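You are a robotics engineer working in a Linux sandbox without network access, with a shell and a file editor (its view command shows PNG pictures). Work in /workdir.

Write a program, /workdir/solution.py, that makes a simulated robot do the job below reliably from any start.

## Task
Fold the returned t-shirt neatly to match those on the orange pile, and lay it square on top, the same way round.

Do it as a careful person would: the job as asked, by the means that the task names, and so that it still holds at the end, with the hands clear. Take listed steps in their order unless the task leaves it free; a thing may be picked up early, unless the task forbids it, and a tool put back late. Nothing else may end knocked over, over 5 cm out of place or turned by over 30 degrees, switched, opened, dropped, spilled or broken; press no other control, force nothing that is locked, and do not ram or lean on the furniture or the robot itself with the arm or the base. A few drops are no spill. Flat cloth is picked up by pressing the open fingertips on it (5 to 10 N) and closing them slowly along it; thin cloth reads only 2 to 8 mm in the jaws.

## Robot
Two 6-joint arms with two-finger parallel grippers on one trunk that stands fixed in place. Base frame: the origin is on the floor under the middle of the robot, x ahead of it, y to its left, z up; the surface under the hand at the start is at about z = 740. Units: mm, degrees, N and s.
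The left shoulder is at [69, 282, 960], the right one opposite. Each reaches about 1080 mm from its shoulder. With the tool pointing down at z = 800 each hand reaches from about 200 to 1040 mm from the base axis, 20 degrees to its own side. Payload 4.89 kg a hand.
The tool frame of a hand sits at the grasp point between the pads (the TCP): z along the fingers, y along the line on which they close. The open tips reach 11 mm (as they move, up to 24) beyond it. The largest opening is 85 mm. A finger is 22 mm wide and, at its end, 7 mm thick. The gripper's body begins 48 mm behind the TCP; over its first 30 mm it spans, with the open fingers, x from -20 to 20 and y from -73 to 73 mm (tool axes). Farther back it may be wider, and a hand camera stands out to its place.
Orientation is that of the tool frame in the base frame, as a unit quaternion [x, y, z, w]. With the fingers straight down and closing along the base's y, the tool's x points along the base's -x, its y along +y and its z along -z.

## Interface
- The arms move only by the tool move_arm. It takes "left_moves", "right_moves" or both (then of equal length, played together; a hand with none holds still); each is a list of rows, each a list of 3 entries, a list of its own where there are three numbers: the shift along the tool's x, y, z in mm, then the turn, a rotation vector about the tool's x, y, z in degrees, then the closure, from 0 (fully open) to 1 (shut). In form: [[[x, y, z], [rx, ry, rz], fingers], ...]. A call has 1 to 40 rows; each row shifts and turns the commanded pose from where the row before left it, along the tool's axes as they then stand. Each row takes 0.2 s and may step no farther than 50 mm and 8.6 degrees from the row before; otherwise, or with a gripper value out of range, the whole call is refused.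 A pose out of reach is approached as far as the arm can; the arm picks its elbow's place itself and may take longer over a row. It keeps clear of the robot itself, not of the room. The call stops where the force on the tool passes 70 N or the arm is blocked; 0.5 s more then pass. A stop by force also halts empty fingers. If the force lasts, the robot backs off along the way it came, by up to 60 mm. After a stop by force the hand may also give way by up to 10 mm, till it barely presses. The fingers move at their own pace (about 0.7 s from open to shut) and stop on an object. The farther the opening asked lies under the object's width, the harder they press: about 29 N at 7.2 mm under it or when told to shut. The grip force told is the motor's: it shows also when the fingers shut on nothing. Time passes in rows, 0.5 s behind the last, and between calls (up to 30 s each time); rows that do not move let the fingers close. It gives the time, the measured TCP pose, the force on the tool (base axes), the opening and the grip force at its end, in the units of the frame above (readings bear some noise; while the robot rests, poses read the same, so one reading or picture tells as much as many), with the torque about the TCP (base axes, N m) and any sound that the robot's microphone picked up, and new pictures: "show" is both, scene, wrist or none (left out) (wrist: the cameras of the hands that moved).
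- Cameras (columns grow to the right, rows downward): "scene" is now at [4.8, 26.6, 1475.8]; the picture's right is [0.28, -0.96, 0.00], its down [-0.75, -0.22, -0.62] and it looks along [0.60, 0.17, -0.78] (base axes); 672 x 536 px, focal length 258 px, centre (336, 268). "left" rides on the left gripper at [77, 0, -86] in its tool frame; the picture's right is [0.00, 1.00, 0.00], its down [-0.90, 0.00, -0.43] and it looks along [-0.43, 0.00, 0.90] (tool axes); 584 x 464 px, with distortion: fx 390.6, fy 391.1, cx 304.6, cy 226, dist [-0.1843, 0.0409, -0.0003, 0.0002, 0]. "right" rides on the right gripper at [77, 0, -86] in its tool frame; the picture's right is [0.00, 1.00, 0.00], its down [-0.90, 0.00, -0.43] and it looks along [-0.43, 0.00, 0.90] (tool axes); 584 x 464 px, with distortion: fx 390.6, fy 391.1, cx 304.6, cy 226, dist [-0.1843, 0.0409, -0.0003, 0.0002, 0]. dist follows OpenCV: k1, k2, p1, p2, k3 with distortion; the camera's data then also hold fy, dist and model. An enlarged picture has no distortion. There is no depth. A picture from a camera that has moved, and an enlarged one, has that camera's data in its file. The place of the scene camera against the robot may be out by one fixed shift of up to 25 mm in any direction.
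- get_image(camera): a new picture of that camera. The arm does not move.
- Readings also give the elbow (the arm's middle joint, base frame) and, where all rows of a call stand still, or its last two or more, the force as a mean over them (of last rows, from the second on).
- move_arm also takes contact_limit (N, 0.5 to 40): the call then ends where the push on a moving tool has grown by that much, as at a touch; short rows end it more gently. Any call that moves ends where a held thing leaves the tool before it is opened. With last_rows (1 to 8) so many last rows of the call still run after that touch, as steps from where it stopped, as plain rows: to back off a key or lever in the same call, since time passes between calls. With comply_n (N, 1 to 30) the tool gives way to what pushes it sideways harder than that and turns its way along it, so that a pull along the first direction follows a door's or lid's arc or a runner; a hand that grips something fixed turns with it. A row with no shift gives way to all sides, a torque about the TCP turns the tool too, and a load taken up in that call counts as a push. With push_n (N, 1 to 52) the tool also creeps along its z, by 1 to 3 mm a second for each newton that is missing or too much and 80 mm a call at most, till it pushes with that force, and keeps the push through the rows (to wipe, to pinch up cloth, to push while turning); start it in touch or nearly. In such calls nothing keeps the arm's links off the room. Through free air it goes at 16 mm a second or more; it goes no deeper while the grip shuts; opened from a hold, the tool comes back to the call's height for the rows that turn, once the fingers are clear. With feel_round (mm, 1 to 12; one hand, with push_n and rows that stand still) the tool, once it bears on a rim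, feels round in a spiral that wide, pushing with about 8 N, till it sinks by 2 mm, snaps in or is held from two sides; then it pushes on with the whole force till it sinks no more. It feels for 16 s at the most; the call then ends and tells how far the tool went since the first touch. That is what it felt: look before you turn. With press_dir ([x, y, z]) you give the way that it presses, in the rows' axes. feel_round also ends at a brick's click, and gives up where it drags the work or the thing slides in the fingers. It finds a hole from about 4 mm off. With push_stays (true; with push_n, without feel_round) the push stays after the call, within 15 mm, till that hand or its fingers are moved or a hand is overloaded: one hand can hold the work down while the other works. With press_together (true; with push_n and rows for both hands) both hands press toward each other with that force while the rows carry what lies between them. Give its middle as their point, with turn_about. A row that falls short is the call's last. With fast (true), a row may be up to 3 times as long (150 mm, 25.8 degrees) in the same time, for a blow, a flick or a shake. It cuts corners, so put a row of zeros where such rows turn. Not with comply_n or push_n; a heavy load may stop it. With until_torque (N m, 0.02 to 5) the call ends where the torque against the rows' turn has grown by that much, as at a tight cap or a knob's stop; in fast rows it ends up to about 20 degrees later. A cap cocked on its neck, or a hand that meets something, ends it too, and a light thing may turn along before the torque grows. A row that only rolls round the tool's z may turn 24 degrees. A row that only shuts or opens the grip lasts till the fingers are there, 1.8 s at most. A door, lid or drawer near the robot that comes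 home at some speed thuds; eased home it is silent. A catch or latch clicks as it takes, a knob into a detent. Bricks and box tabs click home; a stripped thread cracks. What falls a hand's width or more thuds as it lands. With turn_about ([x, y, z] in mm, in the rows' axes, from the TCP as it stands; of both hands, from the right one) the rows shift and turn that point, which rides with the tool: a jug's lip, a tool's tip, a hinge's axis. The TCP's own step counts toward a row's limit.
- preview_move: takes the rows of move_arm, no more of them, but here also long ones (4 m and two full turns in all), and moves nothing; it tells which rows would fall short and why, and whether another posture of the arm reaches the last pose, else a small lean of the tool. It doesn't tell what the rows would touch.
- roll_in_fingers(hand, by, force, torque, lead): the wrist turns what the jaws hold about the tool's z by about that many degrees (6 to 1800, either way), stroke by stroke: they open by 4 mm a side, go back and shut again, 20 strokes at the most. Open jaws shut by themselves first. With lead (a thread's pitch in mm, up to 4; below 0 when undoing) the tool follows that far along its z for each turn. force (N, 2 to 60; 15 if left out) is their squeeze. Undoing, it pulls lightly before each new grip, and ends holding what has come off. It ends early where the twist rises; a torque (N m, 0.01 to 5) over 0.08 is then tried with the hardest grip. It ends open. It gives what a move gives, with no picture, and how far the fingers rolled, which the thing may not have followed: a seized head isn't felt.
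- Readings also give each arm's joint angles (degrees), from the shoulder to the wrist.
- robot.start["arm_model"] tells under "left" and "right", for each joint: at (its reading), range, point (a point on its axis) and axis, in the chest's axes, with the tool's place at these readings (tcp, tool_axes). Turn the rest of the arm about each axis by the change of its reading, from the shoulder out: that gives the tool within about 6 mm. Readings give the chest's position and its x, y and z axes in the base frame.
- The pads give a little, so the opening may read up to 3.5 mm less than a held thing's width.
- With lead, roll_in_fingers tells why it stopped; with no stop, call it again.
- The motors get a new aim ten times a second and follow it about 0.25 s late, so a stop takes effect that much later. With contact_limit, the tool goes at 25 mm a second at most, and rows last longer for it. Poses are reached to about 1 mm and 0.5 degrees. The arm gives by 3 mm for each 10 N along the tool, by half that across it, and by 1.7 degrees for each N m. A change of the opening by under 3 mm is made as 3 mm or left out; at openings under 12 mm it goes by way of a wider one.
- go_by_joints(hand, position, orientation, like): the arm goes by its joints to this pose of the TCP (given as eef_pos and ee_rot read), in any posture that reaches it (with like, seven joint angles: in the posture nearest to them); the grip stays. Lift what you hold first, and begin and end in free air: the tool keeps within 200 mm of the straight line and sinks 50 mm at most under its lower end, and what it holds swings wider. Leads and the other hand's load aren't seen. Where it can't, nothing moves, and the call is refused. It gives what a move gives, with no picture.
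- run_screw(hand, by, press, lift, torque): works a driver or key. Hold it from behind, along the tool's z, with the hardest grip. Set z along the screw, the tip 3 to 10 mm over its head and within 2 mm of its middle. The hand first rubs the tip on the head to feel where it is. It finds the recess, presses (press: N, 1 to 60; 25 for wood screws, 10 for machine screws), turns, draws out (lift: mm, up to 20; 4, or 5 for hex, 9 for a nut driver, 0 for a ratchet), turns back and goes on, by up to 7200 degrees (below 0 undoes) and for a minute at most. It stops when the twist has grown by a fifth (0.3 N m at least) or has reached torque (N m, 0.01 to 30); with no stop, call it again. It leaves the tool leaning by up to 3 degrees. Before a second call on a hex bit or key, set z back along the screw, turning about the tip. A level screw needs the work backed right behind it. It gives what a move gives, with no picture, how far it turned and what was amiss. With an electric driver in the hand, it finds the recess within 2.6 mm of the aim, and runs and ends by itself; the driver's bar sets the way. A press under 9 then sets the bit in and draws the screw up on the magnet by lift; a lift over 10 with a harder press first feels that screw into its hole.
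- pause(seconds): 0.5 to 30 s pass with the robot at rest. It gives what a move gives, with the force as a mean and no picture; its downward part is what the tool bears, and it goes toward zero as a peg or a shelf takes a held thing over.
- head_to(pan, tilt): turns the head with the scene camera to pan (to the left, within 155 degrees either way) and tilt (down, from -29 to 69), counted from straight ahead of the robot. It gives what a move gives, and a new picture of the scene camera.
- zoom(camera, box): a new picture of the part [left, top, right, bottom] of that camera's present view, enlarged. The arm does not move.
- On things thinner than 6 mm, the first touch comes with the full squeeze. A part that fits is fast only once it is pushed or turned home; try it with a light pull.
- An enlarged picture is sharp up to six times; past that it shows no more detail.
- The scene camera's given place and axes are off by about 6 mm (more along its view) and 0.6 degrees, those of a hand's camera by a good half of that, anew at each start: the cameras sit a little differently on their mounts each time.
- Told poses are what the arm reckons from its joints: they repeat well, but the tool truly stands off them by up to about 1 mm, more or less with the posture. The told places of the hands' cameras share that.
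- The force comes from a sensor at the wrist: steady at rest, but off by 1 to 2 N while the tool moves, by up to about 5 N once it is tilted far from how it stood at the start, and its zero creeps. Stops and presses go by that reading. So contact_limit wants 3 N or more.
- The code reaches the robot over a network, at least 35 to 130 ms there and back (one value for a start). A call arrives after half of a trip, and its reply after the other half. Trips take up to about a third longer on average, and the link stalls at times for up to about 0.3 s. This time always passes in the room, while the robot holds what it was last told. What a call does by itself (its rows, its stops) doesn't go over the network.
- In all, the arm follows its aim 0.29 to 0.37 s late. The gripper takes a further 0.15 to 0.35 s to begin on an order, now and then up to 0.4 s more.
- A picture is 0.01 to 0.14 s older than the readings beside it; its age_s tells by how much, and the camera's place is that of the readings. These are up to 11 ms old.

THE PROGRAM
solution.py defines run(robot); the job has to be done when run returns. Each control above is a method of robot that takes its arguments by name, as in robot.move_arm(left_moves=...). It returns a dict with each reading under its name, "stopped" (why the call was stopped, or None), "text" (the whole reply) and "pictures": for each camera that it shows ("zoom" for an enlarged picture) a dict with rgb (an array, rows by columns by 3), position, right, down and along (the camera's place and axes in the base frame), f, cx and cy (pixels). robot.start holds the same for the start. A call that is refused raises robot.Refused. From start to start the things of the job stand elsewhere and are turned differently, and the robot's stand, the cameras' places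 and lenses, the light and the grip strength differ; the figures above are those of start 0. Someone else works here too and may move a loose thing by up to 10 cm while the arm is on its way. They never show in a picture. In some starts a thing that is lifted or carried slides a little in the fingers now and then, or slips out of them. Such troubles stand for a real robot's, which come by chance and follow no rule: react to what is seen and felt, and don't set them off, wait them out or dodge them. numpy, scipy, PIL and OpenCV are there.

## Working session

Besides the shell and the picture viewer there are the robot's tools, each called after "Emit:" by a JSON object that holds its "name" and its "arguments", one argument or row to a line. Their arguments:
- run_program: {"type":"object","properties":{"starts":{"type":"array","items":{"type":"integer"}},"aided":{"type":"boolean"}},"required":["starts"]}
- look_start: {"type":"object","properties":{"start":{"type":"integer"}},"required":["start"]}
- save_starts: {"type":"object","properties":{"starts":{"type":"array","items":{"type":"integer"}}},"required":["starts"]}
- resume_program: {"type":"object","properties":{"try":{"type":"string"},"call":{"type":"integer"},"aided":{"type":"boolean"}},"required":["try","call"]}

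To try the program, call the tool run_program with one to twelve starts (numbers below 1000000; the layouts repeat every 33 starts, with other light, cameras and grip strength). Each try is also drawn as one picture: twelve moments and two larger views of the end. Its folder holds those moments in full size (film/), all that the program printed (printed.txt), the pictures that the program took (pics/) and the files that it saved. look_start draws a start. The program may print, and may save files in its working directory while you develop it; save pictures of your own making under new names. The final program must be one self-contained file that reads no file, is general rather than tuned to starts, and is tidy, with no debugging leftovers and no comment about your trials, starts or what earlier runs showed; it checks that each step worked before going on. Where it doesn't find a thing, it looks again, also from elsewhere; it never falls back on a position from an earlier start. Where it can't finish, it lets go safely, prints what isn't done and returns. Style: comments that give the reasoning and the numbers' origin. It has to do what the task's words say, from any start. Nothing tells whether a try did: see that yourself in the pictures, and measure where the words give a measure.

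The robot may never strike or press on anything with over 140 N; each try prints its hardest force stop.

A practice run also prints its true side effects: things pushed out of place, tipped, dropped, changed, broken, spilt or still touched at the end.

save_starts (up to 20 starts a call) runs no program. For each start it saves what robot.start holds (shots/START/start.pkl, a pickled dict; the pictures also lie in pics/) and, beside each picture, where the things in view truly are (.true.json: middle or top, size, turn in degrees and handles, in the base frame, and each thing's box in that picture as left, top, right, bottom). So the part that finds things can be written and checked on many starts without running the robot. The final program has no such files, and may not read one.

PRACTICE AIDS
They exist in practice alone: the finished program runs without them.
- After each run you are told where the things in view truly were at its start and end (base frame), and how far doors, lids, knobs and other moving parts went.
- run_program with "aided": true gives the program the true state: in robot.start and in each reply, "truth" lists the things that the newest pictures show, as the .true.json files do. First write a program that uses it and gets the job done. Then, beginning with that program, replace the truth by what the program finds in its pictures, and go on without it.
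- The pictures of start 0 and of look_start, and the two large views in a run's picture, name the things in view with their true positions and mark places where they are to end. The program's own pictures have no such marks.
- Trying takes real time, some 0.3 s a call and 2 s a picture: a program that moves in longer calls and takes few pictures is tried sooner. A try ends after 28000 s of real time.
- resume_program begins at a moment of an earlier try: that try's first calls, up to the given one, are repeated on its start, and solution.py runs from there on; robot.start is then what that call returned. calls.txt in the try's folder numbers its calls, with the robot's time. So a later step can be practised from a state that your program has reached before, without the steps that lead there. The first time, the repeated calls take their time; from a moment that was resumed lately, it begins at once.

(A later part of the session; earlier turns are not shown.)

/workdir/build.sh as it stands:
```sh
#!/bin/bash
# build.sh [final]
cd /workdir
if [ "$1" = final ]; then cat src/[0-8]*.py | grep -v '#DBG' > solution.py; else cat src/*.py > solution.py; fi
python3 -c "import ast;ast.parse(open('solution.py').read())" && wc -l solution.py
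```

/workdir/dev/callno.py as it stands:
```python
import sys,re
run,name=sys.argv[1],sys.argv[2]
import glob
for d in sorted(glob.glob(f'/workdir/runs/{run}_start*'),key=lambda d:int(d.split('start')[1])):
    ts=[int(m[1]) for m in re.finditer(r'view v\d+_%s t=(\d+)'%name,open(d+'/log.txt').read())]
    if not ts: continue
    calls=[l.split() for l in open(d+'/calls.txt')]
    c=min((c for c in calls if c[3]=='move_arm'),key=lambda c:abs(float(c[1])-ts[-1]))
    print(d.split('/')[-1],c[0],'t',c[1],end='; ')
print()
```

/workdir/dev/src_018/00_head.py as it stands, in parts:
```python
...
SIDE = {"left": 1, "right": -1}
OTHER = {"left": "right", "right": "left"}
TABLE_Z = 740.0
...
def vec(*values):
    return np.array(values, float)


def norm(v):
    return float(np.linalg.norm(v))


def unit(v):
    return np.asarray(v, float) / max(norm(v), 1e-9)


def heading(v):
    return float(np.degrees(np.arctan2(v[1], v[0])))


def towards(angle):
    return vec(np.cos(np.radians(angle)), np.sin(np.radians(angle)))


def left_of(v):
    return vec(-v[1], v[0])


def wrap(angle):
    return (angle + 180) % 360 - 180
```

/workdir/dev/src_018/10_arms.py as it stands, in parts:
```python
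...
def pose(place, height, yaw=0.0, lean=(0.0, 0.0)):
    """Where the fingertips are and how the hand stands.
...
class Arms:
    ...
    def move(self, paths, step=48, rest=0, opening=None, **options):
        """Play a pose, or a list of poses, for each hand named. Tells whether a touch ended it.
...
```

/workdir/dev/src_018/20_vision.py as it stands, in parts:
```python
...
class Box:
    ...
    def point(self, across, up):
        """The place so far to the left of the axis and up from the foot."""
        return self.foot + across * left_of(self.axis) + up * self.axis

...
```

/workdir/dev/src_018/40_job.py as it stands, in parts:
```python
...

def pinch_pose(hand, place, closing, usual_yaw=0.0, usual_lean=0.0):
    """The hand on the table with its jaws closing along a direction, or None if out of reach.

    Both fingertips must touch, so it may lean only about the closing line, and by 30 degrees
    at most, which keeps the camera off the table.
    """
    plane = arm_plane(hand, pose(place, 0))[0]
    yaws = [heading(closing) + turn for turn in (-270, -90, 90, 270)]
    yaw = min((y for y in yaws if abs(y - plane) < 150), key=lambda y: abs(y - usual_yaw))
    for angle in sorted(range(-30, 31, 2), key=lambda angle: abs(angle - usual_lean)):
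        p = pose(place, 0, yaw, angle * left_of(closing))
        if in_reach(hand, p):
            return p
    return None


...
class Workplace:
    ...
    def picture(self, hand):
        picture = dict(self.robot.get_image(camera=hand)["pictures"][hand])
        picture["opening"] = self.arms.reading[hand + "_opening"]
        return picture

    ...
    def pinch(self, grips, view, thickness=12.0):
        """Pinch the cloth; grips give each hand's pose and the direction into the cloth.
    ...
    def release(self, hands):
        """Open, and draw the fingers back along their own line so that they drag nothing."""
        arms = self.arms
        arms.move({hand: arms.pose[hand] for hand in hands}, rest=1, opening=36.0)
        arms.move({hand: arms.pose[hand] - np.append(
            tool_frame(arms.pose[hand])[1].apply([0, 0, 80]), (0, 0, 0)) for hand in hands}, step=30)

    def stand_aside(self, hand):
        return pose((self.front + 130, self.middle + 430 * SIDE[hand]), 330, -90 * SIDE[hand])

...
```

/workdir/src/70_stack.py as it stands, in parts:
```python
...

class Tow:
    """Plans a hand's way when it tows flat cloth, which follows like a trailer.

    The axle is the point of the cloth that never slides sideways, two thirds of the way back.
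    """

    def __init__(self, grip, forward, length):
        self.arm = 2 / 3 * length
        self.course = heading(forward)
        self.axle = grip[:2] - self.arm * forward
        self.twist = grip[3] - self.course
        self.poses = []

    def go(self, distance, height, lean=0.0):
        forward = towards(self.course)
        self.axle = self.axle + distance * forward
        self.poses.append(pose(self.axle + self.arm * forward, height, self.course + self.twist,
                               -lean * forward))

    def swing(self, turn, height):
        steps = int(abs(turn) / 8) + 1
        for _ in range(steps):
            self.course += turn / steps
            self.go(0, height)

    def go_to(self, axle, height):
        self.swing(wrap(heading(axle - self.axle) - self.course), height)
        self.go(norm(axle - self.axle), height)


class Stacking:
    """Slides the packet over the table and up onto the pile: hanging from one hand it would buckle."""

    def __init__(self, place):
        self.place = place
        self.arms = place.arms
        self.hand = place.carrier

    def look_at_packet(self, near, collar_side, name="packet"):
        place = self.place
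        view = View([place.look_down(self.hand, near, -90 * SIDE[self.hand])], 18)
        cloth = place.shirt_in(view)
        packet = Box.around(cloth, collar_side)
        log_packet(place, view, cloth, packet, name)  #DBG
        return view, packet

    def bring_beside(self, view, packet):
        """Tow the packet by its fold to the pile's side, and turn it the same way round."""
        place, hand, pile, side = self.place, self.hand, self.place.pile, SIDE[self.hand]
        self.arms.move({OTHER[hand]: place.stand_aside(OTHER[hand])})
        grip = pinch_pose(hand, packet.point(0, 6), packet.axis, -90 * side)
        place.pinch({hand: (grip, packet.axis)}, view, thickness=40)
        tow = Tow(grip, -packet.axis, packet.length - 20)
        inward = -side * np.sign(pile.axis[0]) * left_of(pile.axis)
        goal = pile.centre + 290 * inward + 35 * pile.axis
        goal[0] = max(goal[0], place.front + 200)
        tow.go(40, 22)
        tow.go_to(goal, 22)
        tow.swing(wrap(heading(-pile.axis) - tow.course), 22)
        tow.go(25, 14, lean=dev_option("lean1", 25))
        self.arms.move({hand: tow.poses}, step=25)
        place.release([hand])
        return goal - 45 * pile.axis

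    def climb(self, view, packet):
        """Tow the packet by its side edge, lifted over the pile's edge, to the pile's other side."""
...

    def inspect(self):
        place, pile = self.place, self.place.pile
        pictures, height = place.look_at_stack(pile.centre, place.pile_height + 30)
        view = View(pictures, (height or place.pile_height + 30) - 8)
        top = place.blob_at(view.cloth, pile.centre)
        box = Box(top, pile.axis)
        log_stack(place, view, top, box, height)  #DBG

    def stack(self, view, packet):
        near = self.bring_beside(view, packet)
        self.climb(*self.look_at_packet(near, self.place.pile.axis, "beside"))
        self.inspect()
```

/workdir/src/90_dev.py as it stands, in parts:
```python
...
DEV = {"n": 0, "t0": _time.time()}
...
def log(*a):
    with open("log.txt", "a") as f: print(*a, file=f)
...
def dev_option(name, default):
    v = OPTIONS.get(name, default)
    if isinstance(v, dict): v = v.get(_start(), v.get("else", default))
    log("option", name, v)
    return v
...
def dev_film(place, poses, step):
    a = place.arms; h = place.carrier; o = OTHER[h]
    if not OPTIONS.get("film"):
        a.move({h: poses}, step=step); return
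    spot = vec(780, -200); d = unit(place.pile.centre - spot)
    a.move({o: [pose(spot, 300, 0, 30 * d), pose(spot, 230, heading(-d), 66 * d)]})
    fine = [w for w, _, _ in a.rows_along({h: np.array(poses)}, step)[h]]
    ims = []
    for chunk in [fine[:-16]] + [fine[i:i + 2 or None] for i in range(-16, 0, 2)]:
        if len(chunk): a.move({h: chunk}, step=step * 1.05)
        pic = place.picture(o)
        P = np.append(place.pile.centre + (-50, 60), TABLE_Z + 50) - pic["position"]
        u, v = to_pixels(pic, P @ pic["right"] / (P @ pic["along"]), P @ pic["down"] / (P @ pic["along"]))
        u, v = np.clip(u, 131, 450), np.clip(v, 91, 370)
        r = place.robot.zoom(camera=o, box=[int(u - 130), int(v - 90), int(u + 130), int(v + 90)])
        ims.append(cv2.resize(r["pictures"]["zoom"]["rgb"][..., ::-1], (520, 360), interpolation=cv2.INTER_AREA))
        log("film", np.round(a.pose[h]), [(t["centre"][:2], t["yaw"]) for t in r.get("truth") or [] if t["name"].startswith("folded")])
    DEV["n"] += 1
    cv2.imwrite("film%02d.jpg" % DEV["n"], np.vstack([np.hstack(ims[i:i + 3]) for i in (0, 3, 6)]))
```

View /workdir/out/a.jpg

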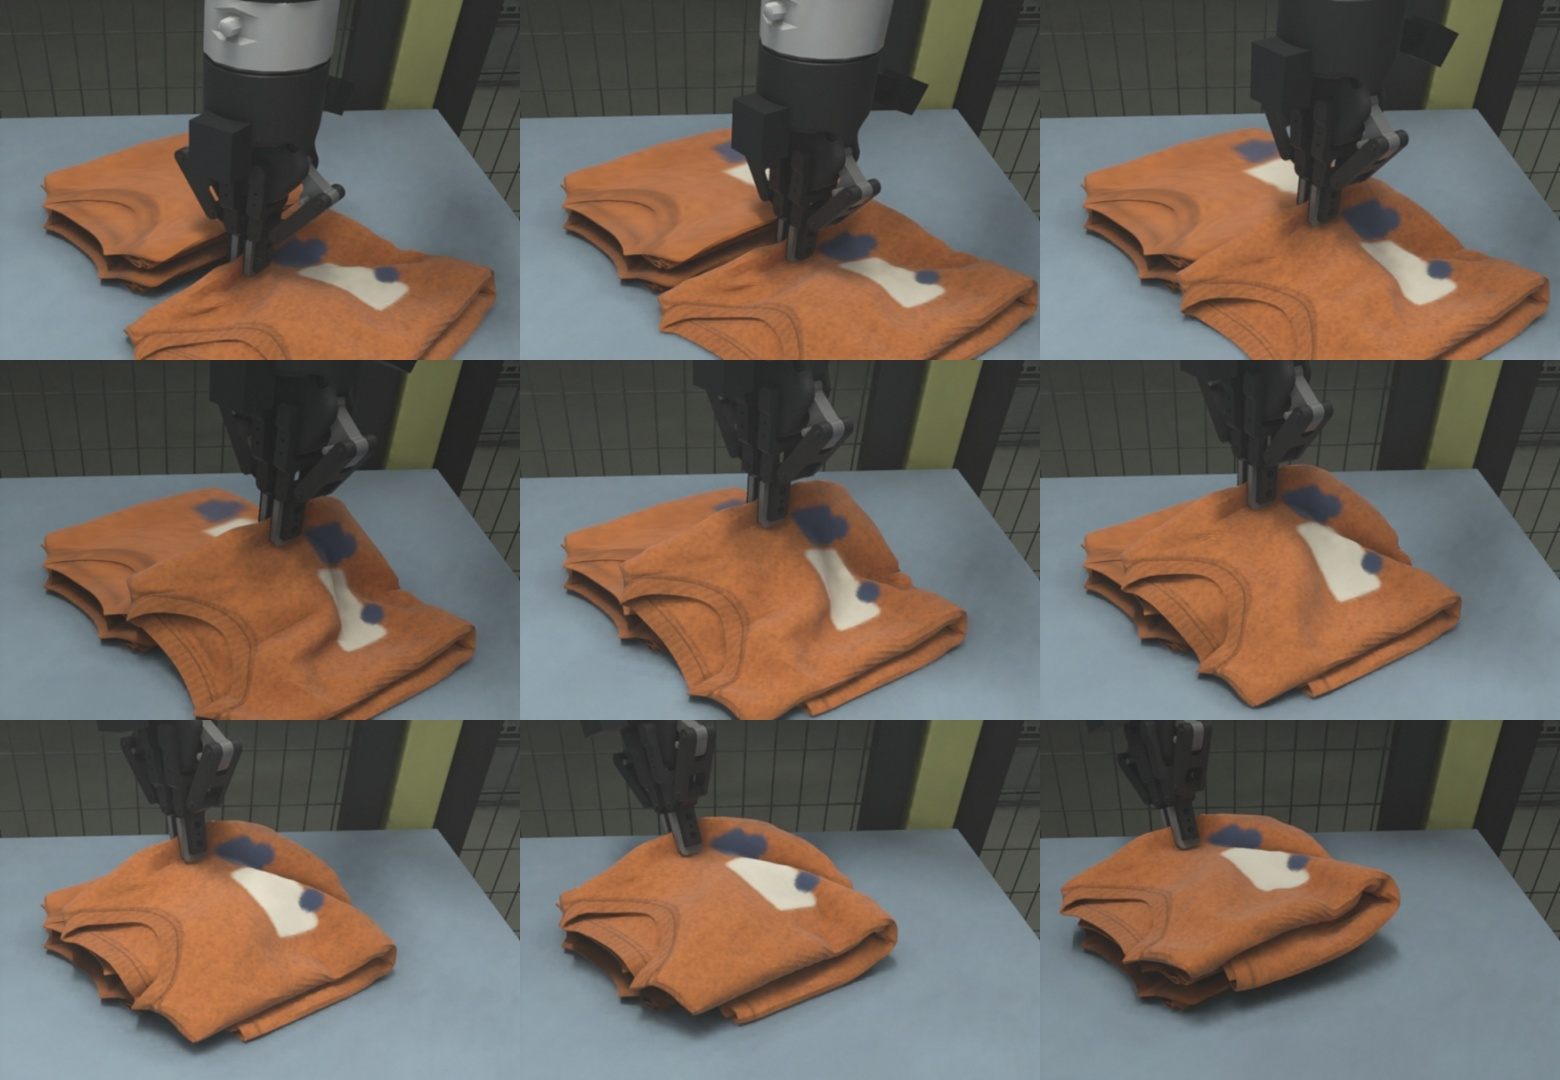

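```bash
cd /workdir; python3 - <<'P'
s=open('/workdir/src/70_stack.py').read()
a=s.index('class Tow:');b=s.index('    def go(self')
s=s[:a]+'''class Tow:
    """Plans a hand's way when it tows the flat packet, which follows like a trailer.

    Its axle, the point that never slides sideways, lies c * c / r behind its middle, where r is
    the way from there to the grip and c the mean distance of the cloth from there, about 78 mm.
    """

    def __init__(self, grip, middle):
        forward, r = unit(grip[:2] - middle), norm(grip[:2] - middle)
        self.arm = r + 78 ** 2 / r
        self.course = heading(forward)
        self.axle = grip[:2] - self.arm * forward
        self.twist = grip[3] - self.course
        self.poses = []

'''+s[b:]
a=s.index('    def bring_beside');b=s.index('    def inspect')
s=s[:a]+'''    def slide_onto_pile(self, view, packet):
        """Tow the packet by a side edge: round, to the pile, and up over it to its other side."""
        place, hand, pile = self.place, self.hand, self.place.pile
        self.arms.move({OTHER[hand]: place.stand_aside(OTHER[hand])})
        way = SIDE[hand] * np.sign(pile.axis[0])
        up = packet.length / 2 + dev_option("balance", 0)
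        forward = way * left_of(packet.axis)
        across = packet.width / 2 - dev_option("bite", 8)
        half_turn = 180 * (forward[1] * SIDE[hand] < 0)
        grip = pinch_pose(hand, packet.point(way * across, up), forward, -SIDE[hand] * half_turn, limit=172)
        place.pinch({hand: (grip, -forward)}, view, thickness=40)
        tow = Tow(grip, packet.point(0, up))
        up += (pile.length - packet.length) / 2
        top, high = place.pile_height, place.pile_height + dev_option("high", 50)
        tow.go(20, 22)
        tow.swing(SIDE[hand] * half_turn, 22)
        tow.go_to(pile.point(-way * (pile.width / 2 + 45 + tow.arm), up), 22)
        tow.swing(wrap(heading(way * left_of(pile.axis)) - tow.course), 22)
        tow.go(20, 22)
        tow.go(5, high)
        tow.go(dev_option("level", 75), high)
        tow.go(pile.width + 20 - dev_option("level", 75) - dev_option("short", 4), top + dev_option("low", 24), lean=dev_option("lean2", 35))
        dev_film(place, tow.poses, 25)
        place.release([hand])

'''+s[b:]
s=s.replace('''        near = self.bring_beside(view, packet)
        self.climb(*self.look_at_packet(near, self.place.pile.axis, "beside"))
''','''        self.slide_onto_pile(view, packet)
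''')
open('/workdir/src/70_stack.py','w').write(s)
s=open('/workdir/src/40_job.py').read()
s=s.replace('usual_yaw=0.0, usual_lean=0.0):','usual_yaw=0.0, usual_lean=0.0, limit=150):').replace('abs(y - plane) < 150','abs(y - plane) < limit')
open('/workdir/src/40_job.py','w').write(s)
s=open('/workdir/src/90_dev.py').read()
s=s.replace('''    a.move({o: [pose(spot, 300, 0, 30 * d), pose(spot, 230, heading(-d), 66 * d)]})
''','')
s=s.replace('''        pic = place.picture(o)
''','''        if not ims: a.move({o: [pose(spot, 300, 0, 30 * d), pose(spot, 230, heading(-d), 66 * d)]})
        pic = place.picture(o)
''')
open('/workdir/src/90_dev.py','w').write(s)
P
cat > src/95_opt.py <<'P'
OPTIONS = {"from": "018", "prelay": False, "film": True, "high": 65, "level": 100}
def resumed(place):
    s = Stacking(place)
    s.stack(*s.look_at_packet(vec(582, -30), vec(-1, 0)))
P
./build.sh; python3 dev/callno.py 019 packet
cat > dev/show.sh <<'P'
#!/bin/bash
# show.sh RUNDIR : film + the last pictures of a resumed try
cd /workdir; python3 - "$1" <<'Q'
import cv2,glob,numpy as np,sys
d='/workdir/runs/'+sys.argv[1]
fs=sorted(glob.glob(d+'/v*.jpg'))[-3:]
ims=[cv2.resize(i,(i.shape[1]*400//i.shape[0],400),interpolation=cv2.INTER_CUBIC) for i in map(cv2.imread,fs)]
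rows=[np.hstack(ims)]
for f in glob.glob(d+'/film0*.jpg'): rows.append(cv2.resize(cv2.imread(f),None,fx=.84,fy=.84,interpolation=cv2.INTER_AREA))
W=max(r.shape[1] for r in rows)
cv2.imwrite('/workdir/out/a.png',np.vstack([np.pad(r,((0,0),(0,W-r.shape[1]),(0,0))) for r in rows]))
Q
P
chmod +x dev/show.sh
```

```text
1308 solution.py
019_start14 146 t 267.9; 
```

Emit:
{"name": "resume_program", "arguments": {
  "try": "019_start14",
  "call": 146,
  "aided": true
}}

```text
start 14: the program ran to its end; ended at 324 s after 48 calls; force stops 0; side effects: none; picture: runs/024_start14/film.png
truly, at the start (base frame, mm): returned t-shirt middle [710.0, -101.0, 762.0], its own corners (two of the hem, then the upper outer ends) [[680.0, -67.0, 741.0], [698.0, -112.0, 762.0], [660.0, -7.0, 743.0], [652.0, -157.0, 741.0]], the middle of its top edge [833.0, -69.0, 744.0], 24% lying open
truly, at the end (base frame, mm): returned t-shirt middle [744.0, -720.0, 778.0], its own corners (two of the hem, then the upper outer ends) [[777.0, -650.0, 761.0], [800.0, -706.0, 797.0], [789.0, -691.0, 786.0], [754.0, -654.0, 750.0]], the middle of its top edge [840.0, -659.0, 784.0], 25% lying open; folded orange t-shirt middle [842.0, -733.0, 750.0], turned -41.0 degrees; folded orange t-shirt middle [855.0, -751.0, 771.0], turned -35.0 degrees
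```

```bash
cd /workdir; cat runs/024_start14/log.txt; dev/show.sh 024_start14
```

```text
packet L 239 W 182 fill 0.94 overhang 3 dir -168.0 centre [582. -29.] in pile frame [658. 319.] print 4928.0
view v01_packet t=269
packet t=269 [[547, -75, 750], [540, -13, 755], [544, -29, 746], [571, -87, 749]] [476, -40, 742] 0.29 777.0
option balance 0
option bite 8
option high 65
option level 100
option level 100
option short 4
option low 24
option lean2 35
film [ 663. -595.   22.   24.   -0.    0.] [([766.0, -692.0], -60.0), ([761.0, -697.0], -57.0)]
film [ 693. -602.   22.   32.   -0.    0.] [([766.0, -692.0], -60.0), ([761.0, -697.0], -57.0)]
film [ 694. -604.   65.   32.    0.    0.] [([761.0, -697.0], -57.0), ([766.0, -692.0], -60.0)]
film [ 695. -606.  109.   32.   -0.    0.] [([770.0, -689.0], -65.0), ([776.0, -683.0], -67.0)]
film [ 717. -640.  109.   32.    0.    0.] [([779.0, -696.0], -63.0), ([784.0, -688.0], -67.0)]
film [ 738. -674.  109.   32.    0.    0.] [([802.0, -715.0], -57.0), ([800.0, -700.0], -62.0)]
film [ 759. -707.  101.   32.   -4.    6.] [([823.0, -732.0], -49.0), ([816.0, -713.0], -55.0)]
film [ 779. -739.   84.   32.  -11.   18.] [([841.0, -742.0], -42.0), ([831.0, -724.0], -48.0)]
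film [ 799. -771.   68.   32.  -19.   30.] [([855.0, -751.0], -35.0), ([842.0, -733.0], -41.0)]
stack h None L 326 W 166 fill 0.79 turn -33.8 foot [46. -6.] overhang 88 print 0 
stack t=317 [[777, -650, 761], [800, -706, 797], [789, -691, 786], [754, -654, 750]] [840, -659, 784] 0.25 820.0
truth corners [[55.0, -13.0], [-61.0, 5.0], [-64.0, 225.0], [72.0, 193.0]] neck [-12. 203.] top 38.0
```

View /workdir/out/a.png

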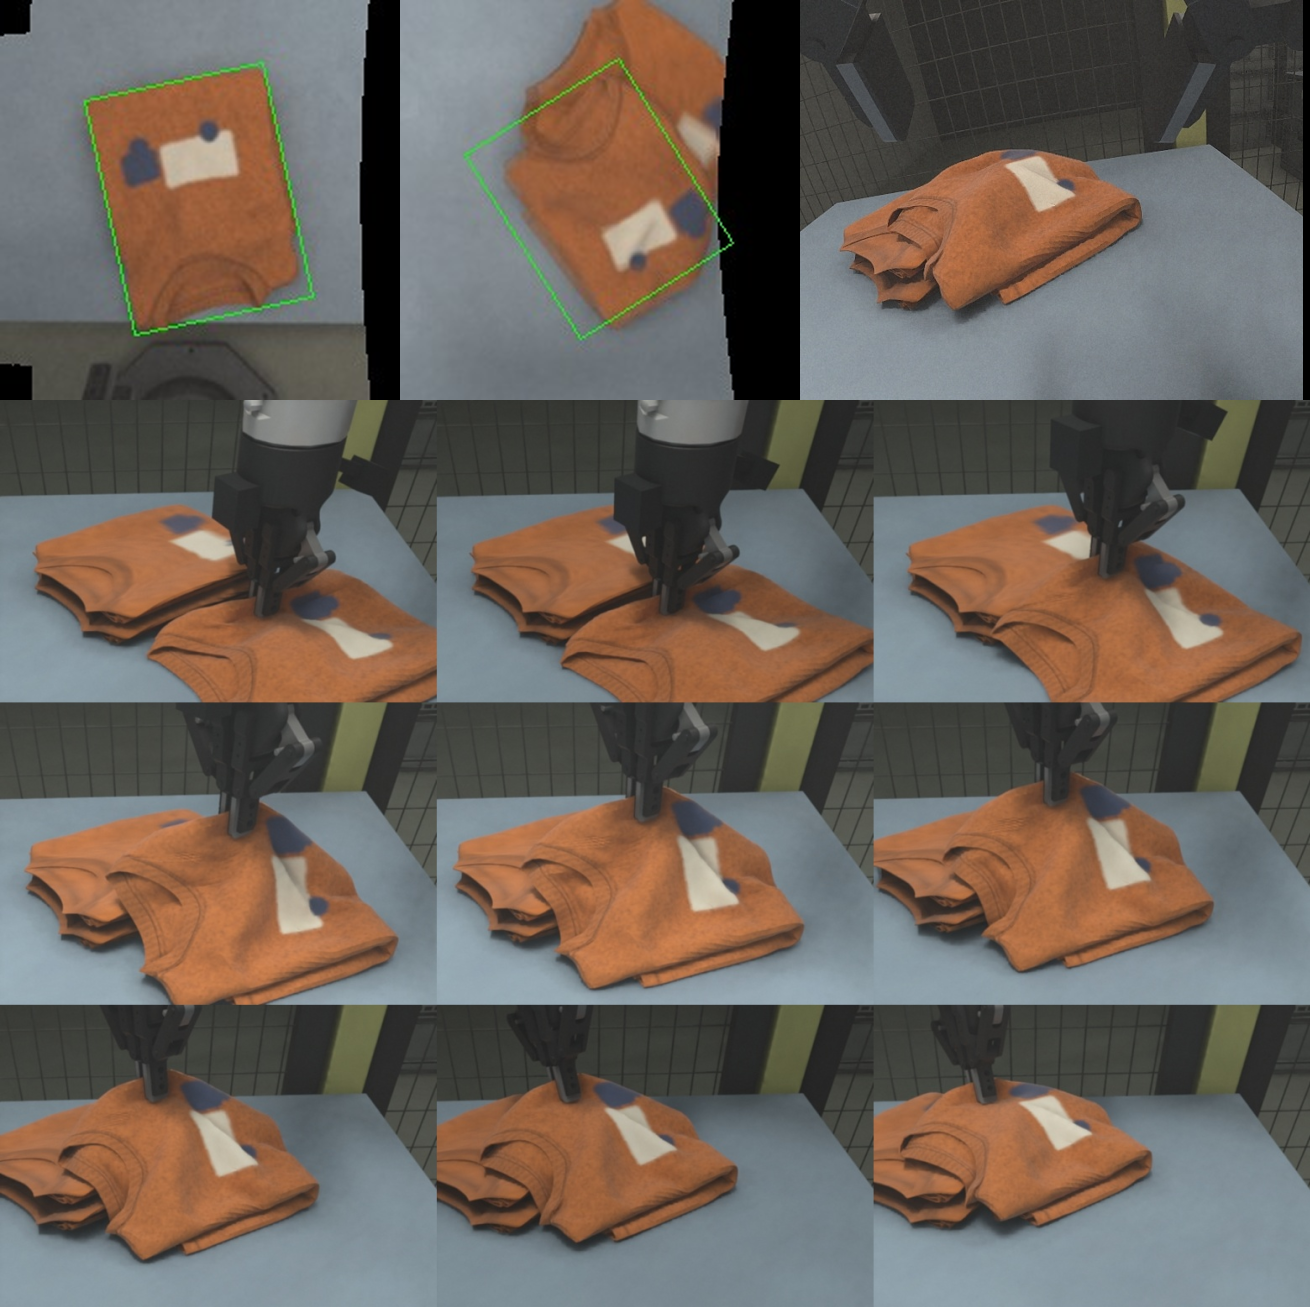

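```bash
cd /workdir; python3 - <<'P'
s=open('/workdir/src/70_stack.py').read()
s=s.replace('''        place.pinch({hand: (grip, -forward)}, view, thickness=40)
''','''        scoop = dev_option("scoop", 15)
        grip[4:] -= scoop * forward
        place.pinch({hand: (grip, -forward)}, view, thickness=40)
        dev_under(place)
''')
a=s.index('        tow.go(20, 22)\n        tow.swing(SIDE');b=s.index('        dev_film(')
s=s[:a]+'''        tow.go(20, 25, scoop)
        tow.swing(SIDE[hand] * half_turn, 25, scoop)
        tow.go_to(pile.point(-way * (pile.width / 2 + 70 + tow.arm), up), 25, scoop)
        tow.swing(wrap(heading(way * left_of(pile.axis)) - tow.course), 25, scoop)
        tow.go(15, high, scoop)
        tow.go(55 + 110, high, dev_option("lean1", 25))
        tow.go(pile.width - 110 - dev_option("short", 4), top + dev_option("low", 24), lean=dev_option("lean2", 35))
'''+s[b:]
s=s.replace('def swing(self, turn, height):','def swing(self, turn, height, lean):').replace('self.go(0, height)','self.go(0, height, lean)').replace('def go_to(self, axle, height):','def go_to(self, axle, height, lean):').replace('- self.course), height)','- self.course), height, lean)').replace('self.go(norm(axle - self.axle), height)','self.go(norm(axle - self.axle), height, lean)')
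open('/workdir/src/70_stack.py','w').write(s)
s=open('/workdir/src/90_dev.py').read()
s+='''def dev_under(place):
    if not OPTIONS.get("under"): return
    a = place.arms; h = place.carrier; o = OTHER[h]
    p = a.pose[h].copy()
    a.move({h: p + (0, 15, 80, 0, 0, 0)}, step=20)
    a.move({o: pose(p[:2] + (30, 230), 110, 90, (0, -66))})
    pic = place.picture(o); DEV["n"] += 1
    cv2.imwrite("v%02d_under.jpg" % DEV["n"], pic["rgb"][..., ::-1])
    a.move({o: place.stand_aside(o), h: p + (0, 20, 15, 0, 0, 0)}, step=30)
'''
open('/workdir/src/90_dev.py','w').write(s)
P
sed -i 's/"high": 65, "level": 100/"high": 45, "under": True/' src/95_opt.py; ./build.sh; sed -i 's/\[-3:\]/[-int(sys.argv[2]) if len(sys.argv)>2 else -3:]/; s/python3 - "$1"/python3 - "$@"/' dev/show.sh
```

```text
1319 solution.py
```

Emit:
{"name": "resume_program", "arguments": {
  "try": "019_start14",
  "call": 146,
  "aided": true
}}

```text
start 14: the program ran to its end; ended at 335 s after 52 calls; force stops 0; side effects: none; picture: runs/025_start14/film.png
truly, at the start (base frame, mm): returned t-shirt middle [710.0, -101.0, 762.0], its own corners (two of the hem, then the upper outer ends) [[680.0, -67.0, 741.0], [698.0, -112.0, 762.0], [660.0, -7.0, 743.0], [652.0, -157.0, 741.0]], the middle of its top edge [833.0, -69.0, 744.0], 24% lying open
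truly, at the end (base frame, mm): returned t-shirt middle [750.0, -717.0, 796.0], its own corners (two of the hem, then the upper outer ends) [[785.0, -644.0, 792.0], [810.0, -709.0, 798.0], [802.0, -697.0, 788.0], [758.0, -643.0, 790.0]], the middle of its top edge [863.0, -670.0, 788.0], 28% lying open; folded orange t-shirt middle [768.0, -706.0, 771.0], turned -54.0 degrees; folded orange t-shirt middle [769.0, -696.0, 750.0], turned -58.0 degrees
```

```bash
cd /workdir; grep -v option runs/025_start14/log.txt; dev/show.sh 025_start14
```

```text
packet L 239 W 182 fill 0.94 overhang 3 dir -168.0 centre [582. -29.] in pile frame [658. 319.] print 4948.0
view v01_packet t=269
packet t=269 [[547, -75, 750], [540, -13, 755], [544, -29, 746], [571, -87, 749]] [476, -40, 742] 0.29 777.0
film [ 619. -584.   25.   12.   -3.   15.] [([766.0, -692.0], -60.0), ([761.0, -697.0], -57.0)]
film [ 653. -572.   25.   25.   -6.   14.] [([766.0, -692.0], -60.0), ([761.0, -697.0], -57.0)]
film [ 672. -568.   46.   32.   -8.   13.] [([761.0, -697.0], -57.0), ([766.0, -692.0], -60.0)]
film [ 677. -576.   89.   32.   -8.   13.] [([761.0, -697.0], -57.0), ([766.0, -692.0], -60.0)]
film [ 702. -616.   89.   32.   -9.   15.] [([761.0, -697.0], -57.0), ([766.0, -692.0], -60.0)]
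film [ 727. -656.   89.   32.  -11.   18.] [([761.0, -697.0], -57.0), ([766.0, -692.0], -60.0)]
film [ 752. -696.   89.   32.  -13.   20.] [([761.0, -697.0], -57.0), ([766.0, -692.0], -60.0)]
film [ 776. -734.   82.   32.  -15.   24.] [([768.0, -706.0], -54.0), ([769.0, -696.0], -58.0)]
film [ 799. -771.   68.   32.  -19.   30.] [([768.0, -706.0], -54.0), ([769.0, -696.0], -58.0)]
stack h 29 L 229 W 188 fill 0.92 turn -4.0 foot [ -2. -10.] overhang 21 print 4504 [-29.  15.]
stack t=329 [[785, -644, 792], [810, -709, 798], [802, -697, 788], [758, -643, 790]] [863, -670, 788] 0.28 825.0
truth corners [[78.0, 2.0], [-94.0, 5.0], [-84.0, 207.0], [70.0, 208.0]] neck [-34. 217.] top 43.0
```

View /workdir/out/a.png

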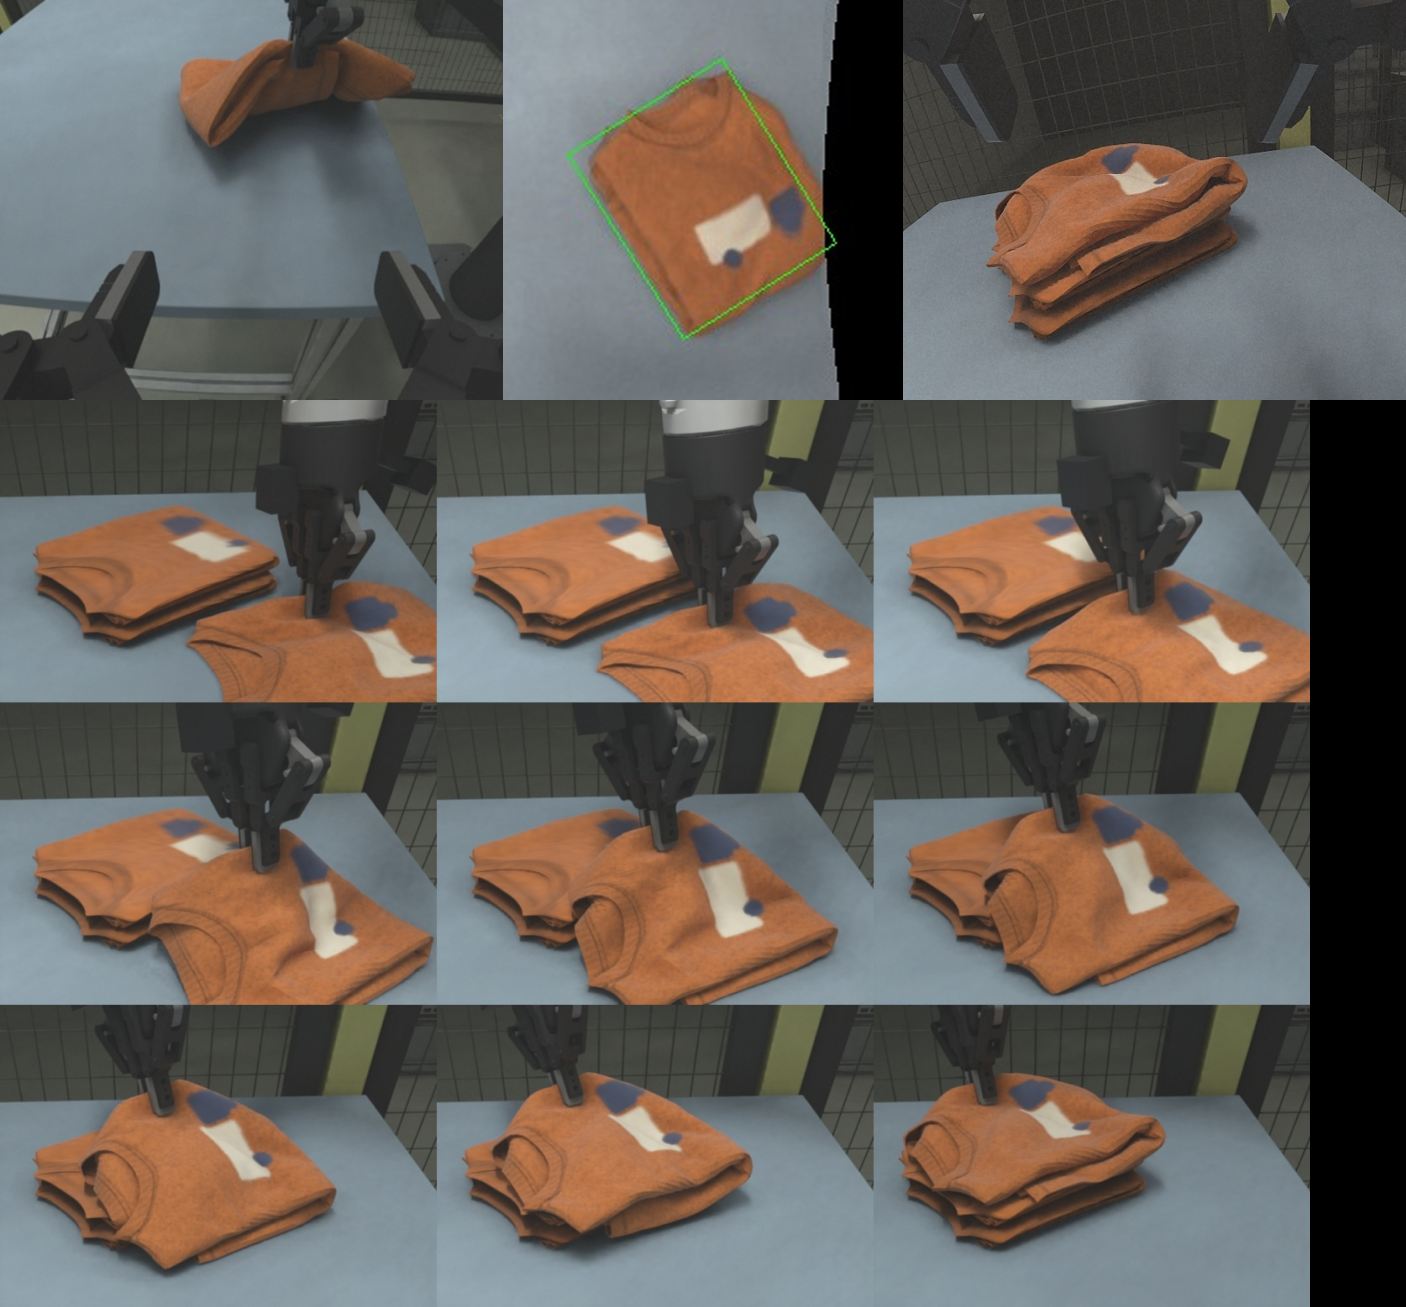

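```bash
cd /workdir; cat > src/95_opt.py <<'P'
OPTIONS = {"from": "018", "prelay": False}
def resumed(place):
    global JAWS
    s = Stacking(place); a = place.arms; h = "right"; o = "left"
    near = vec(582, -30); ims = []
    for jaws, bite, scoop in ((40, 5, 8), (70, 18, 8)):
        JAWS = jaws
        view, packet = s.look_at_packet(near, vec(-1, 0))
        f = -left_of(packet.axis)
        grip = pinch_pose(h, packet.point(-(packet.width / 2 - bite), packet.length / 2), f, 180, limit=172)
        grip[4:] -= scoop * f
        place.pinch({h: (grip, -f)}, view, thickness=40)
        log("opening", a.reading["right_opening"], a.pose[h].round())
        p = grip[:2]
        a.move({h: pose(p + 10 * f, 40, grip[3]), o: pose(p + 270 * f, 110, 90, -66 * f)})
        for d, z, lean in ((20, 90, 0), (25, 90, 25), (30, 120, 25), (35, 120, 0)):
            a.move({h: pose(p + d * f, z, grip[3], lean * f)}, step=20)
            ims.append(place.picture(o)["rgb"][:260, 90:520, ::-1])
        a.move({o: place.stand_aside(o), h: pose(p + 60 * f, 20, grip[3], -30 * f)}, step=30)
        place.release([h])
        near = packet.centre + 60 * f
    s.look_at_packet(near, vec(-1, 0))
    cv2.imwrite("film01.jpg", np.vstack([np.hstack(ims[:4]), np.hstack(ims[4:])]))
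P
./build.sh
```

```text
1338 solution.py
```

Emit:
{"name": "resume_program", "arguments": {
  "try": "019_start14",
  "call": 146,
  "aided": true
}}

```text
start 14: the program ran to its end; ended at 333 s after 40 calls; force stops 0; side effects: none; picture: runs/026_start14/film.png
truly, at the start (base frame, mm): returned t-shirt middle [710.0, -101.0, 762.0], its own corners (two of the hem, then the upper outer ends) [[680.0, -67.0, 741.0], [698.0, -112.0, 762.0], [660.0, -7.0, 743.0], [652.0, -157.0, 741.0]], the middle of its top edge [833.0, -69.0, 744.0], 24% lying open
truly, at the end (base frame, mm): returned t-shirt middle [550.0, 178.0, 760.0], its own corners (two of the hem, then the upper outer ends) [[489.0, 161.0, 748.0], [501.0, 179.0, 764.0], [496.0, 206.0, 746.0], [513.0, 139.0, 749.0]], the middle of its top edge [434.0, 171.0, 755.0], 21% lying open
SETBACK a move was cut short: a hand fell short of its aim
```

```bash
cd /workdir; grep -v option runs/026_start14/log.txt; dev/show.sh 026_start14
```

```text
packet L 239 W 182 fill 0.94 overhang 3 dir -168.0 centre [582. -29.] in pile frame [658. 319.] print 4944.0
view v01_packet t=269
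packet t=269 [[547, -75, 750], [540, -13, 755], [544, -29, 746], [571, -87, 749]] [476, -40, 742] 0.29 777.0
opening 5.6 [565.  55.   4. 192.   2.  -8.]
packet L 230 W 169 fill 0.92 overhang 14 dir -171.4 centre [553.  67.] in pile frame [755. 345.] print 4196.0
view v02_packet t=302
packet t=302 [[508, 29, 749], [512, 85, 754], [511, 79, 746], [532, 15, 749]] [454, 79, 740] 0.26 789.0
opening 9.1 [544. 132.   9. 189.   1.  -8.]
SHORT t=333.1 ['right hand out of reach, approached as far as the arm can: row 3 (row 3: the arm would meet the other arm; short by 24.0 mm and 1.0 degrees)']
SETBACK a move was cut short: a hand fell short of its aim
```

View /workdir/out/a.png

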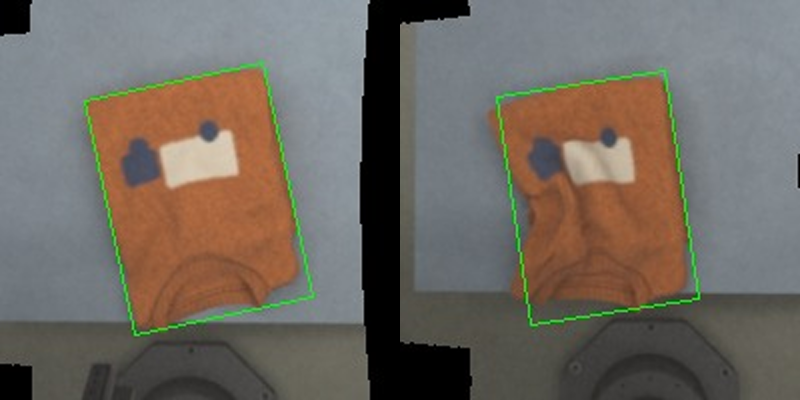

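```bash
cd /workdir; python3 - <<'P'
import cv2,glob,numpy as np
fs=sorted(glob.glob('runs/026_start14/pics/*left.png'));print(len(fs))
ims=[cv2.imread(f)[:260,90:520] for f in fs[-8:]]
cv2.imwrite('out/a.png',np.vstack([np.hstack(ims[:4]), np.hstack(ims[4:])]))
P
```

```text
8
```

View /workdir/out/a.png

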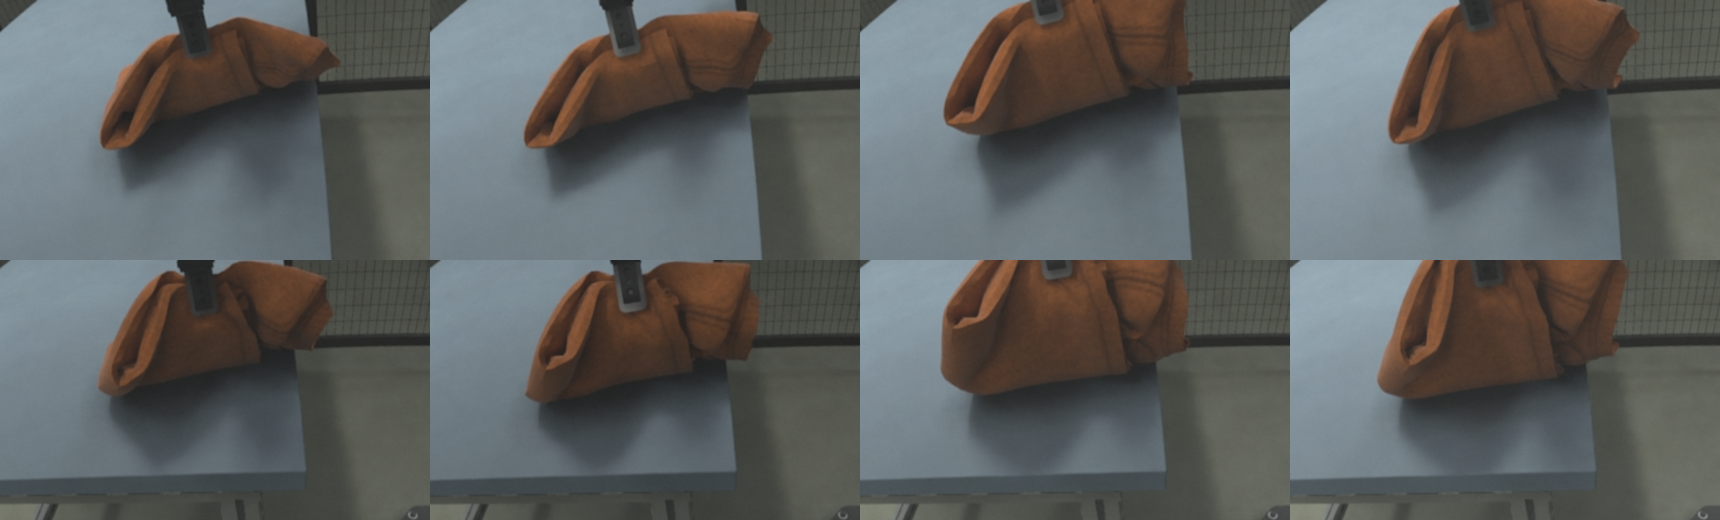

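```bash
cd /workdir; cp src/70_stack.py dev/70_side.py; python3 - <<'P'
s=open('/workdir/src/70_stack.py').read()
a=s.index('class Tow:');b=s.index('class Stacking')
s=s[:a]+'''class Tow:
    """Plans a hand's way when it tows cloth, which follows like a trailer.

    The axle, so far behind the grip, is the point that never slides sideways.
    """

    def __init__(self, grip, forward, arm):
        self.arm = arm
        self.course = heading(forward)
        self.axle = grip[:2] - self.arm * forward
        self.twist = grip[3] - self.course
        self.poses = []

    def go(self, distance, height, lean=0.0):
        forward = towards(self.course)
        self.axle = self.axle + distance * forward
        self.poses.append(pose(self.axle + self.arm * forward, height, self.course + self.twist,
                               -lean * forward))

    def swing(self, turn, height):
        steps = int(abs(turn) / 8) + 1
        for _ in range(steps):
            self.course += turn / steps
            self.go(0, height)

    def go_to(self, axle, height):
        self.swing(wrap(heading(axle - self.axle) - self.course), height)
        self.go(norm(axle - self.axle), height)


'''+s[b:]
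a=s.index('    def slide_onto_pile');b=s.index('    def inspect')
s=s[:a]+'''    def slide_onto_pile(self, view, packet):
        """Tow the packet by its fold: round, behind the pile, and over its collar end to its foot."""
        place, hand, pile = self.place, self.hand, self.place.pile
        self.arms.move({OTHER[hand]: place.stand_aside(OTHER[hand])})
        grip = pinch_pose(hand, packet.point(0, dev_option("bite", 6)), packet.axis, -90 * SIDE[hand])
        place.pinch({hand: (grip, packet.axis)}, view, thickness=40)
        top, high = place.pile_height, dev_option("high", 110)
        inward = -SIDE[hand] * np.sign(pile.axis[0]) * left_of(pile.axis)
        behind = pile.point(0, pile.length + 35)
        tow = Tow(grip, -packet.axis, dev_option("arm", 105))
        tow.go(40, high)
        tow.go_to(behind + 230 * inward + tow.arm * pile.axis, high)
        tow.swing(wrap(heading(-pile.axis) - tow.course), high)
        tow.axle -= 230 * inward
        tow.go(0, high)
        tow.go(pile.length + 35 - 80, high, 15)
        tow.go(45, top + 45, 28)
        tow.go(35 - dev_option("short", 14), top + 16, 35)
        dev_film(place, tow.poses, 25)
        place.release([hand])

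'''+s[b:]
open('/workdir/src/70_stack.py','w').write(s)
s=open('/workdir/src/90_dev.py').read()
s=s.replace('[fine[:-16]] + [fine[i:i + 2 or None] for i in range(-16, 0, 2)]','[fine[:-24]] + [fine[i:i + 3 or None] for i in range(-24, 0, 3)]')
s=s.replace('spot = vec(780, -200); d','spot = vec(640, -170); d').replace('place.pile.centre + (-50, 60), TABLE_Z + 50','place.pile.centre + (40, 90), TABLE_Z + 50').replace('int(u - 130), int(v - 90), int(u + 130), int(v + 90)','int(u - 173), int(v - 120), int(u + 173), int(v + 120)').replace('np.clip(u, 131, 450), np.clip(v, 91, 370)','np.clip(u, 174, 410), np.clip(v, 121, 340)')
open('/workdir/src/90_dev.py','w').write(s)
P
cat > src/95_opt.py <<'P'
OPTIONS = {"from": "018", "prelay": False, "film": True}
def resumed(place):
    s = Stacking(place)
    s.stack(*s.look_at_packet(vec(582, -30), vec(-1, 0)))
P
./build.sh
```

```text
1311 solution.py
```

Emit:
{"name": "resume_program", "arguments": {
  "try": "019_start14",
  "call": 146,
  "aided": true
}}

```text
start 14: the program ran to its end; ended at 326 s after 48 calls; force stops 0; side effects: none; picture: runs/027_start14/film.png
truly, at the start (base frame, mm): returned t-shirt middle [710.0, -101.0, 762.0], its own corners (two of the hem, then the upper outer ends) [[680.0, -67.0, 741.0], [698.0, -112.0, 762.0], [660.0, -7.0, 743.0], [652.0, -157.0, 741.0]], the middle of its top edge [833.0, -69.0, 744.0], 24% lying open
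truly, at the end (base frame, mm): returned t-shirt middle [752.0, -706.0, 796.0], its own corners (two of the hem, then the upper outer ends) [[788.0, -641.0, 791.0], [813.0, -704.0, 793.0], [804.0, -682.0, 787.0], [760.0, -633.0, 790.0]], the middle of its top edge [866.0, -653.0, 783.0], 28% lying open; folded orange t-shirt middle [761.0, -697.0, 771.0], turned -57.0 degrees; folded orange t-shirt middle [766.0, -692.0, 750.0], turned -60.0 degrees
```

```bash
cd /workdir; grep -v option runs/027_start14/log.txt; dev/show.sh 027_start14
```

```text
packet L 239 W 182 fill 0.94 overhang 3 dir -168.0 centre [582. -29.] in pile frame [658. 319.] print 4944.0
view v01_packet t=269
packet t=269 [[547, -75, 750], [540, -13, 755], [544, -29, 746], [571, -87, 749]] [476, -40, 742] 0.29 777.0
film [ 761. -439.  110.  -50.    0.    0.] [([761.0, -697.0], -57.0), ([766.0, -692.0], -60.0)]
film [ 778. -467.  110.  -58.    0.    0.] [([761.0, -697.0], -57.0), ([766.0, -692.0], -60.0)]
film [ 814. -525.  110.  -58.    0.    0.] [([761.0, -697.0], -57.0), ([766.0, -692.0], -60.0)]
film [ 851. -583.  110.  -58.    0.    0.] [([761.0, -697.0], -57.0), ([766.0, -692.0], -60.0)]
film [ 857. -634.  110.  -58.    2.    1.] [([761.0, -697.0], -57.0), ([766.0, -692.0], -60.0)]
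film [ 803. -668.  110.  -58.    6.    4.] [([761.0, -697.0], -57.0), ([766.0, -692.0], -60.0)]
film [ 748. -703.  110.  -58.   11.    7.] [([761.0, -697.0], -57.0), ([766.0, -692.0], -60.0)]
film [ 704. -730.   96.  -58.   20.   13.] [([761.0, -697.0], -57.0), ([766.0, -692.0], -60.0)]
film [ 674. -749.   60.  -58.   30.   19.] [([761.0, -697.0], -57.0), ([766.0, -692.0], -60.0)]
stack h 29 L 234 W 181 fill 0.94 turn -1.8 foot [ 0. -7.] overhang 10 print 4812 [-16.  19.]
stack t=319 [[788, -641, 791], [813, -704, 793], [804, -682, 787], [760, -633, 790]] [866, -653, 783] 0.28 822.0
truth corners [[75.0, 7.0], [-80.0, -4.0], [-99.0, 224.0], [80.0, 216.0]] neck [-21. 228.] top 40.0
```

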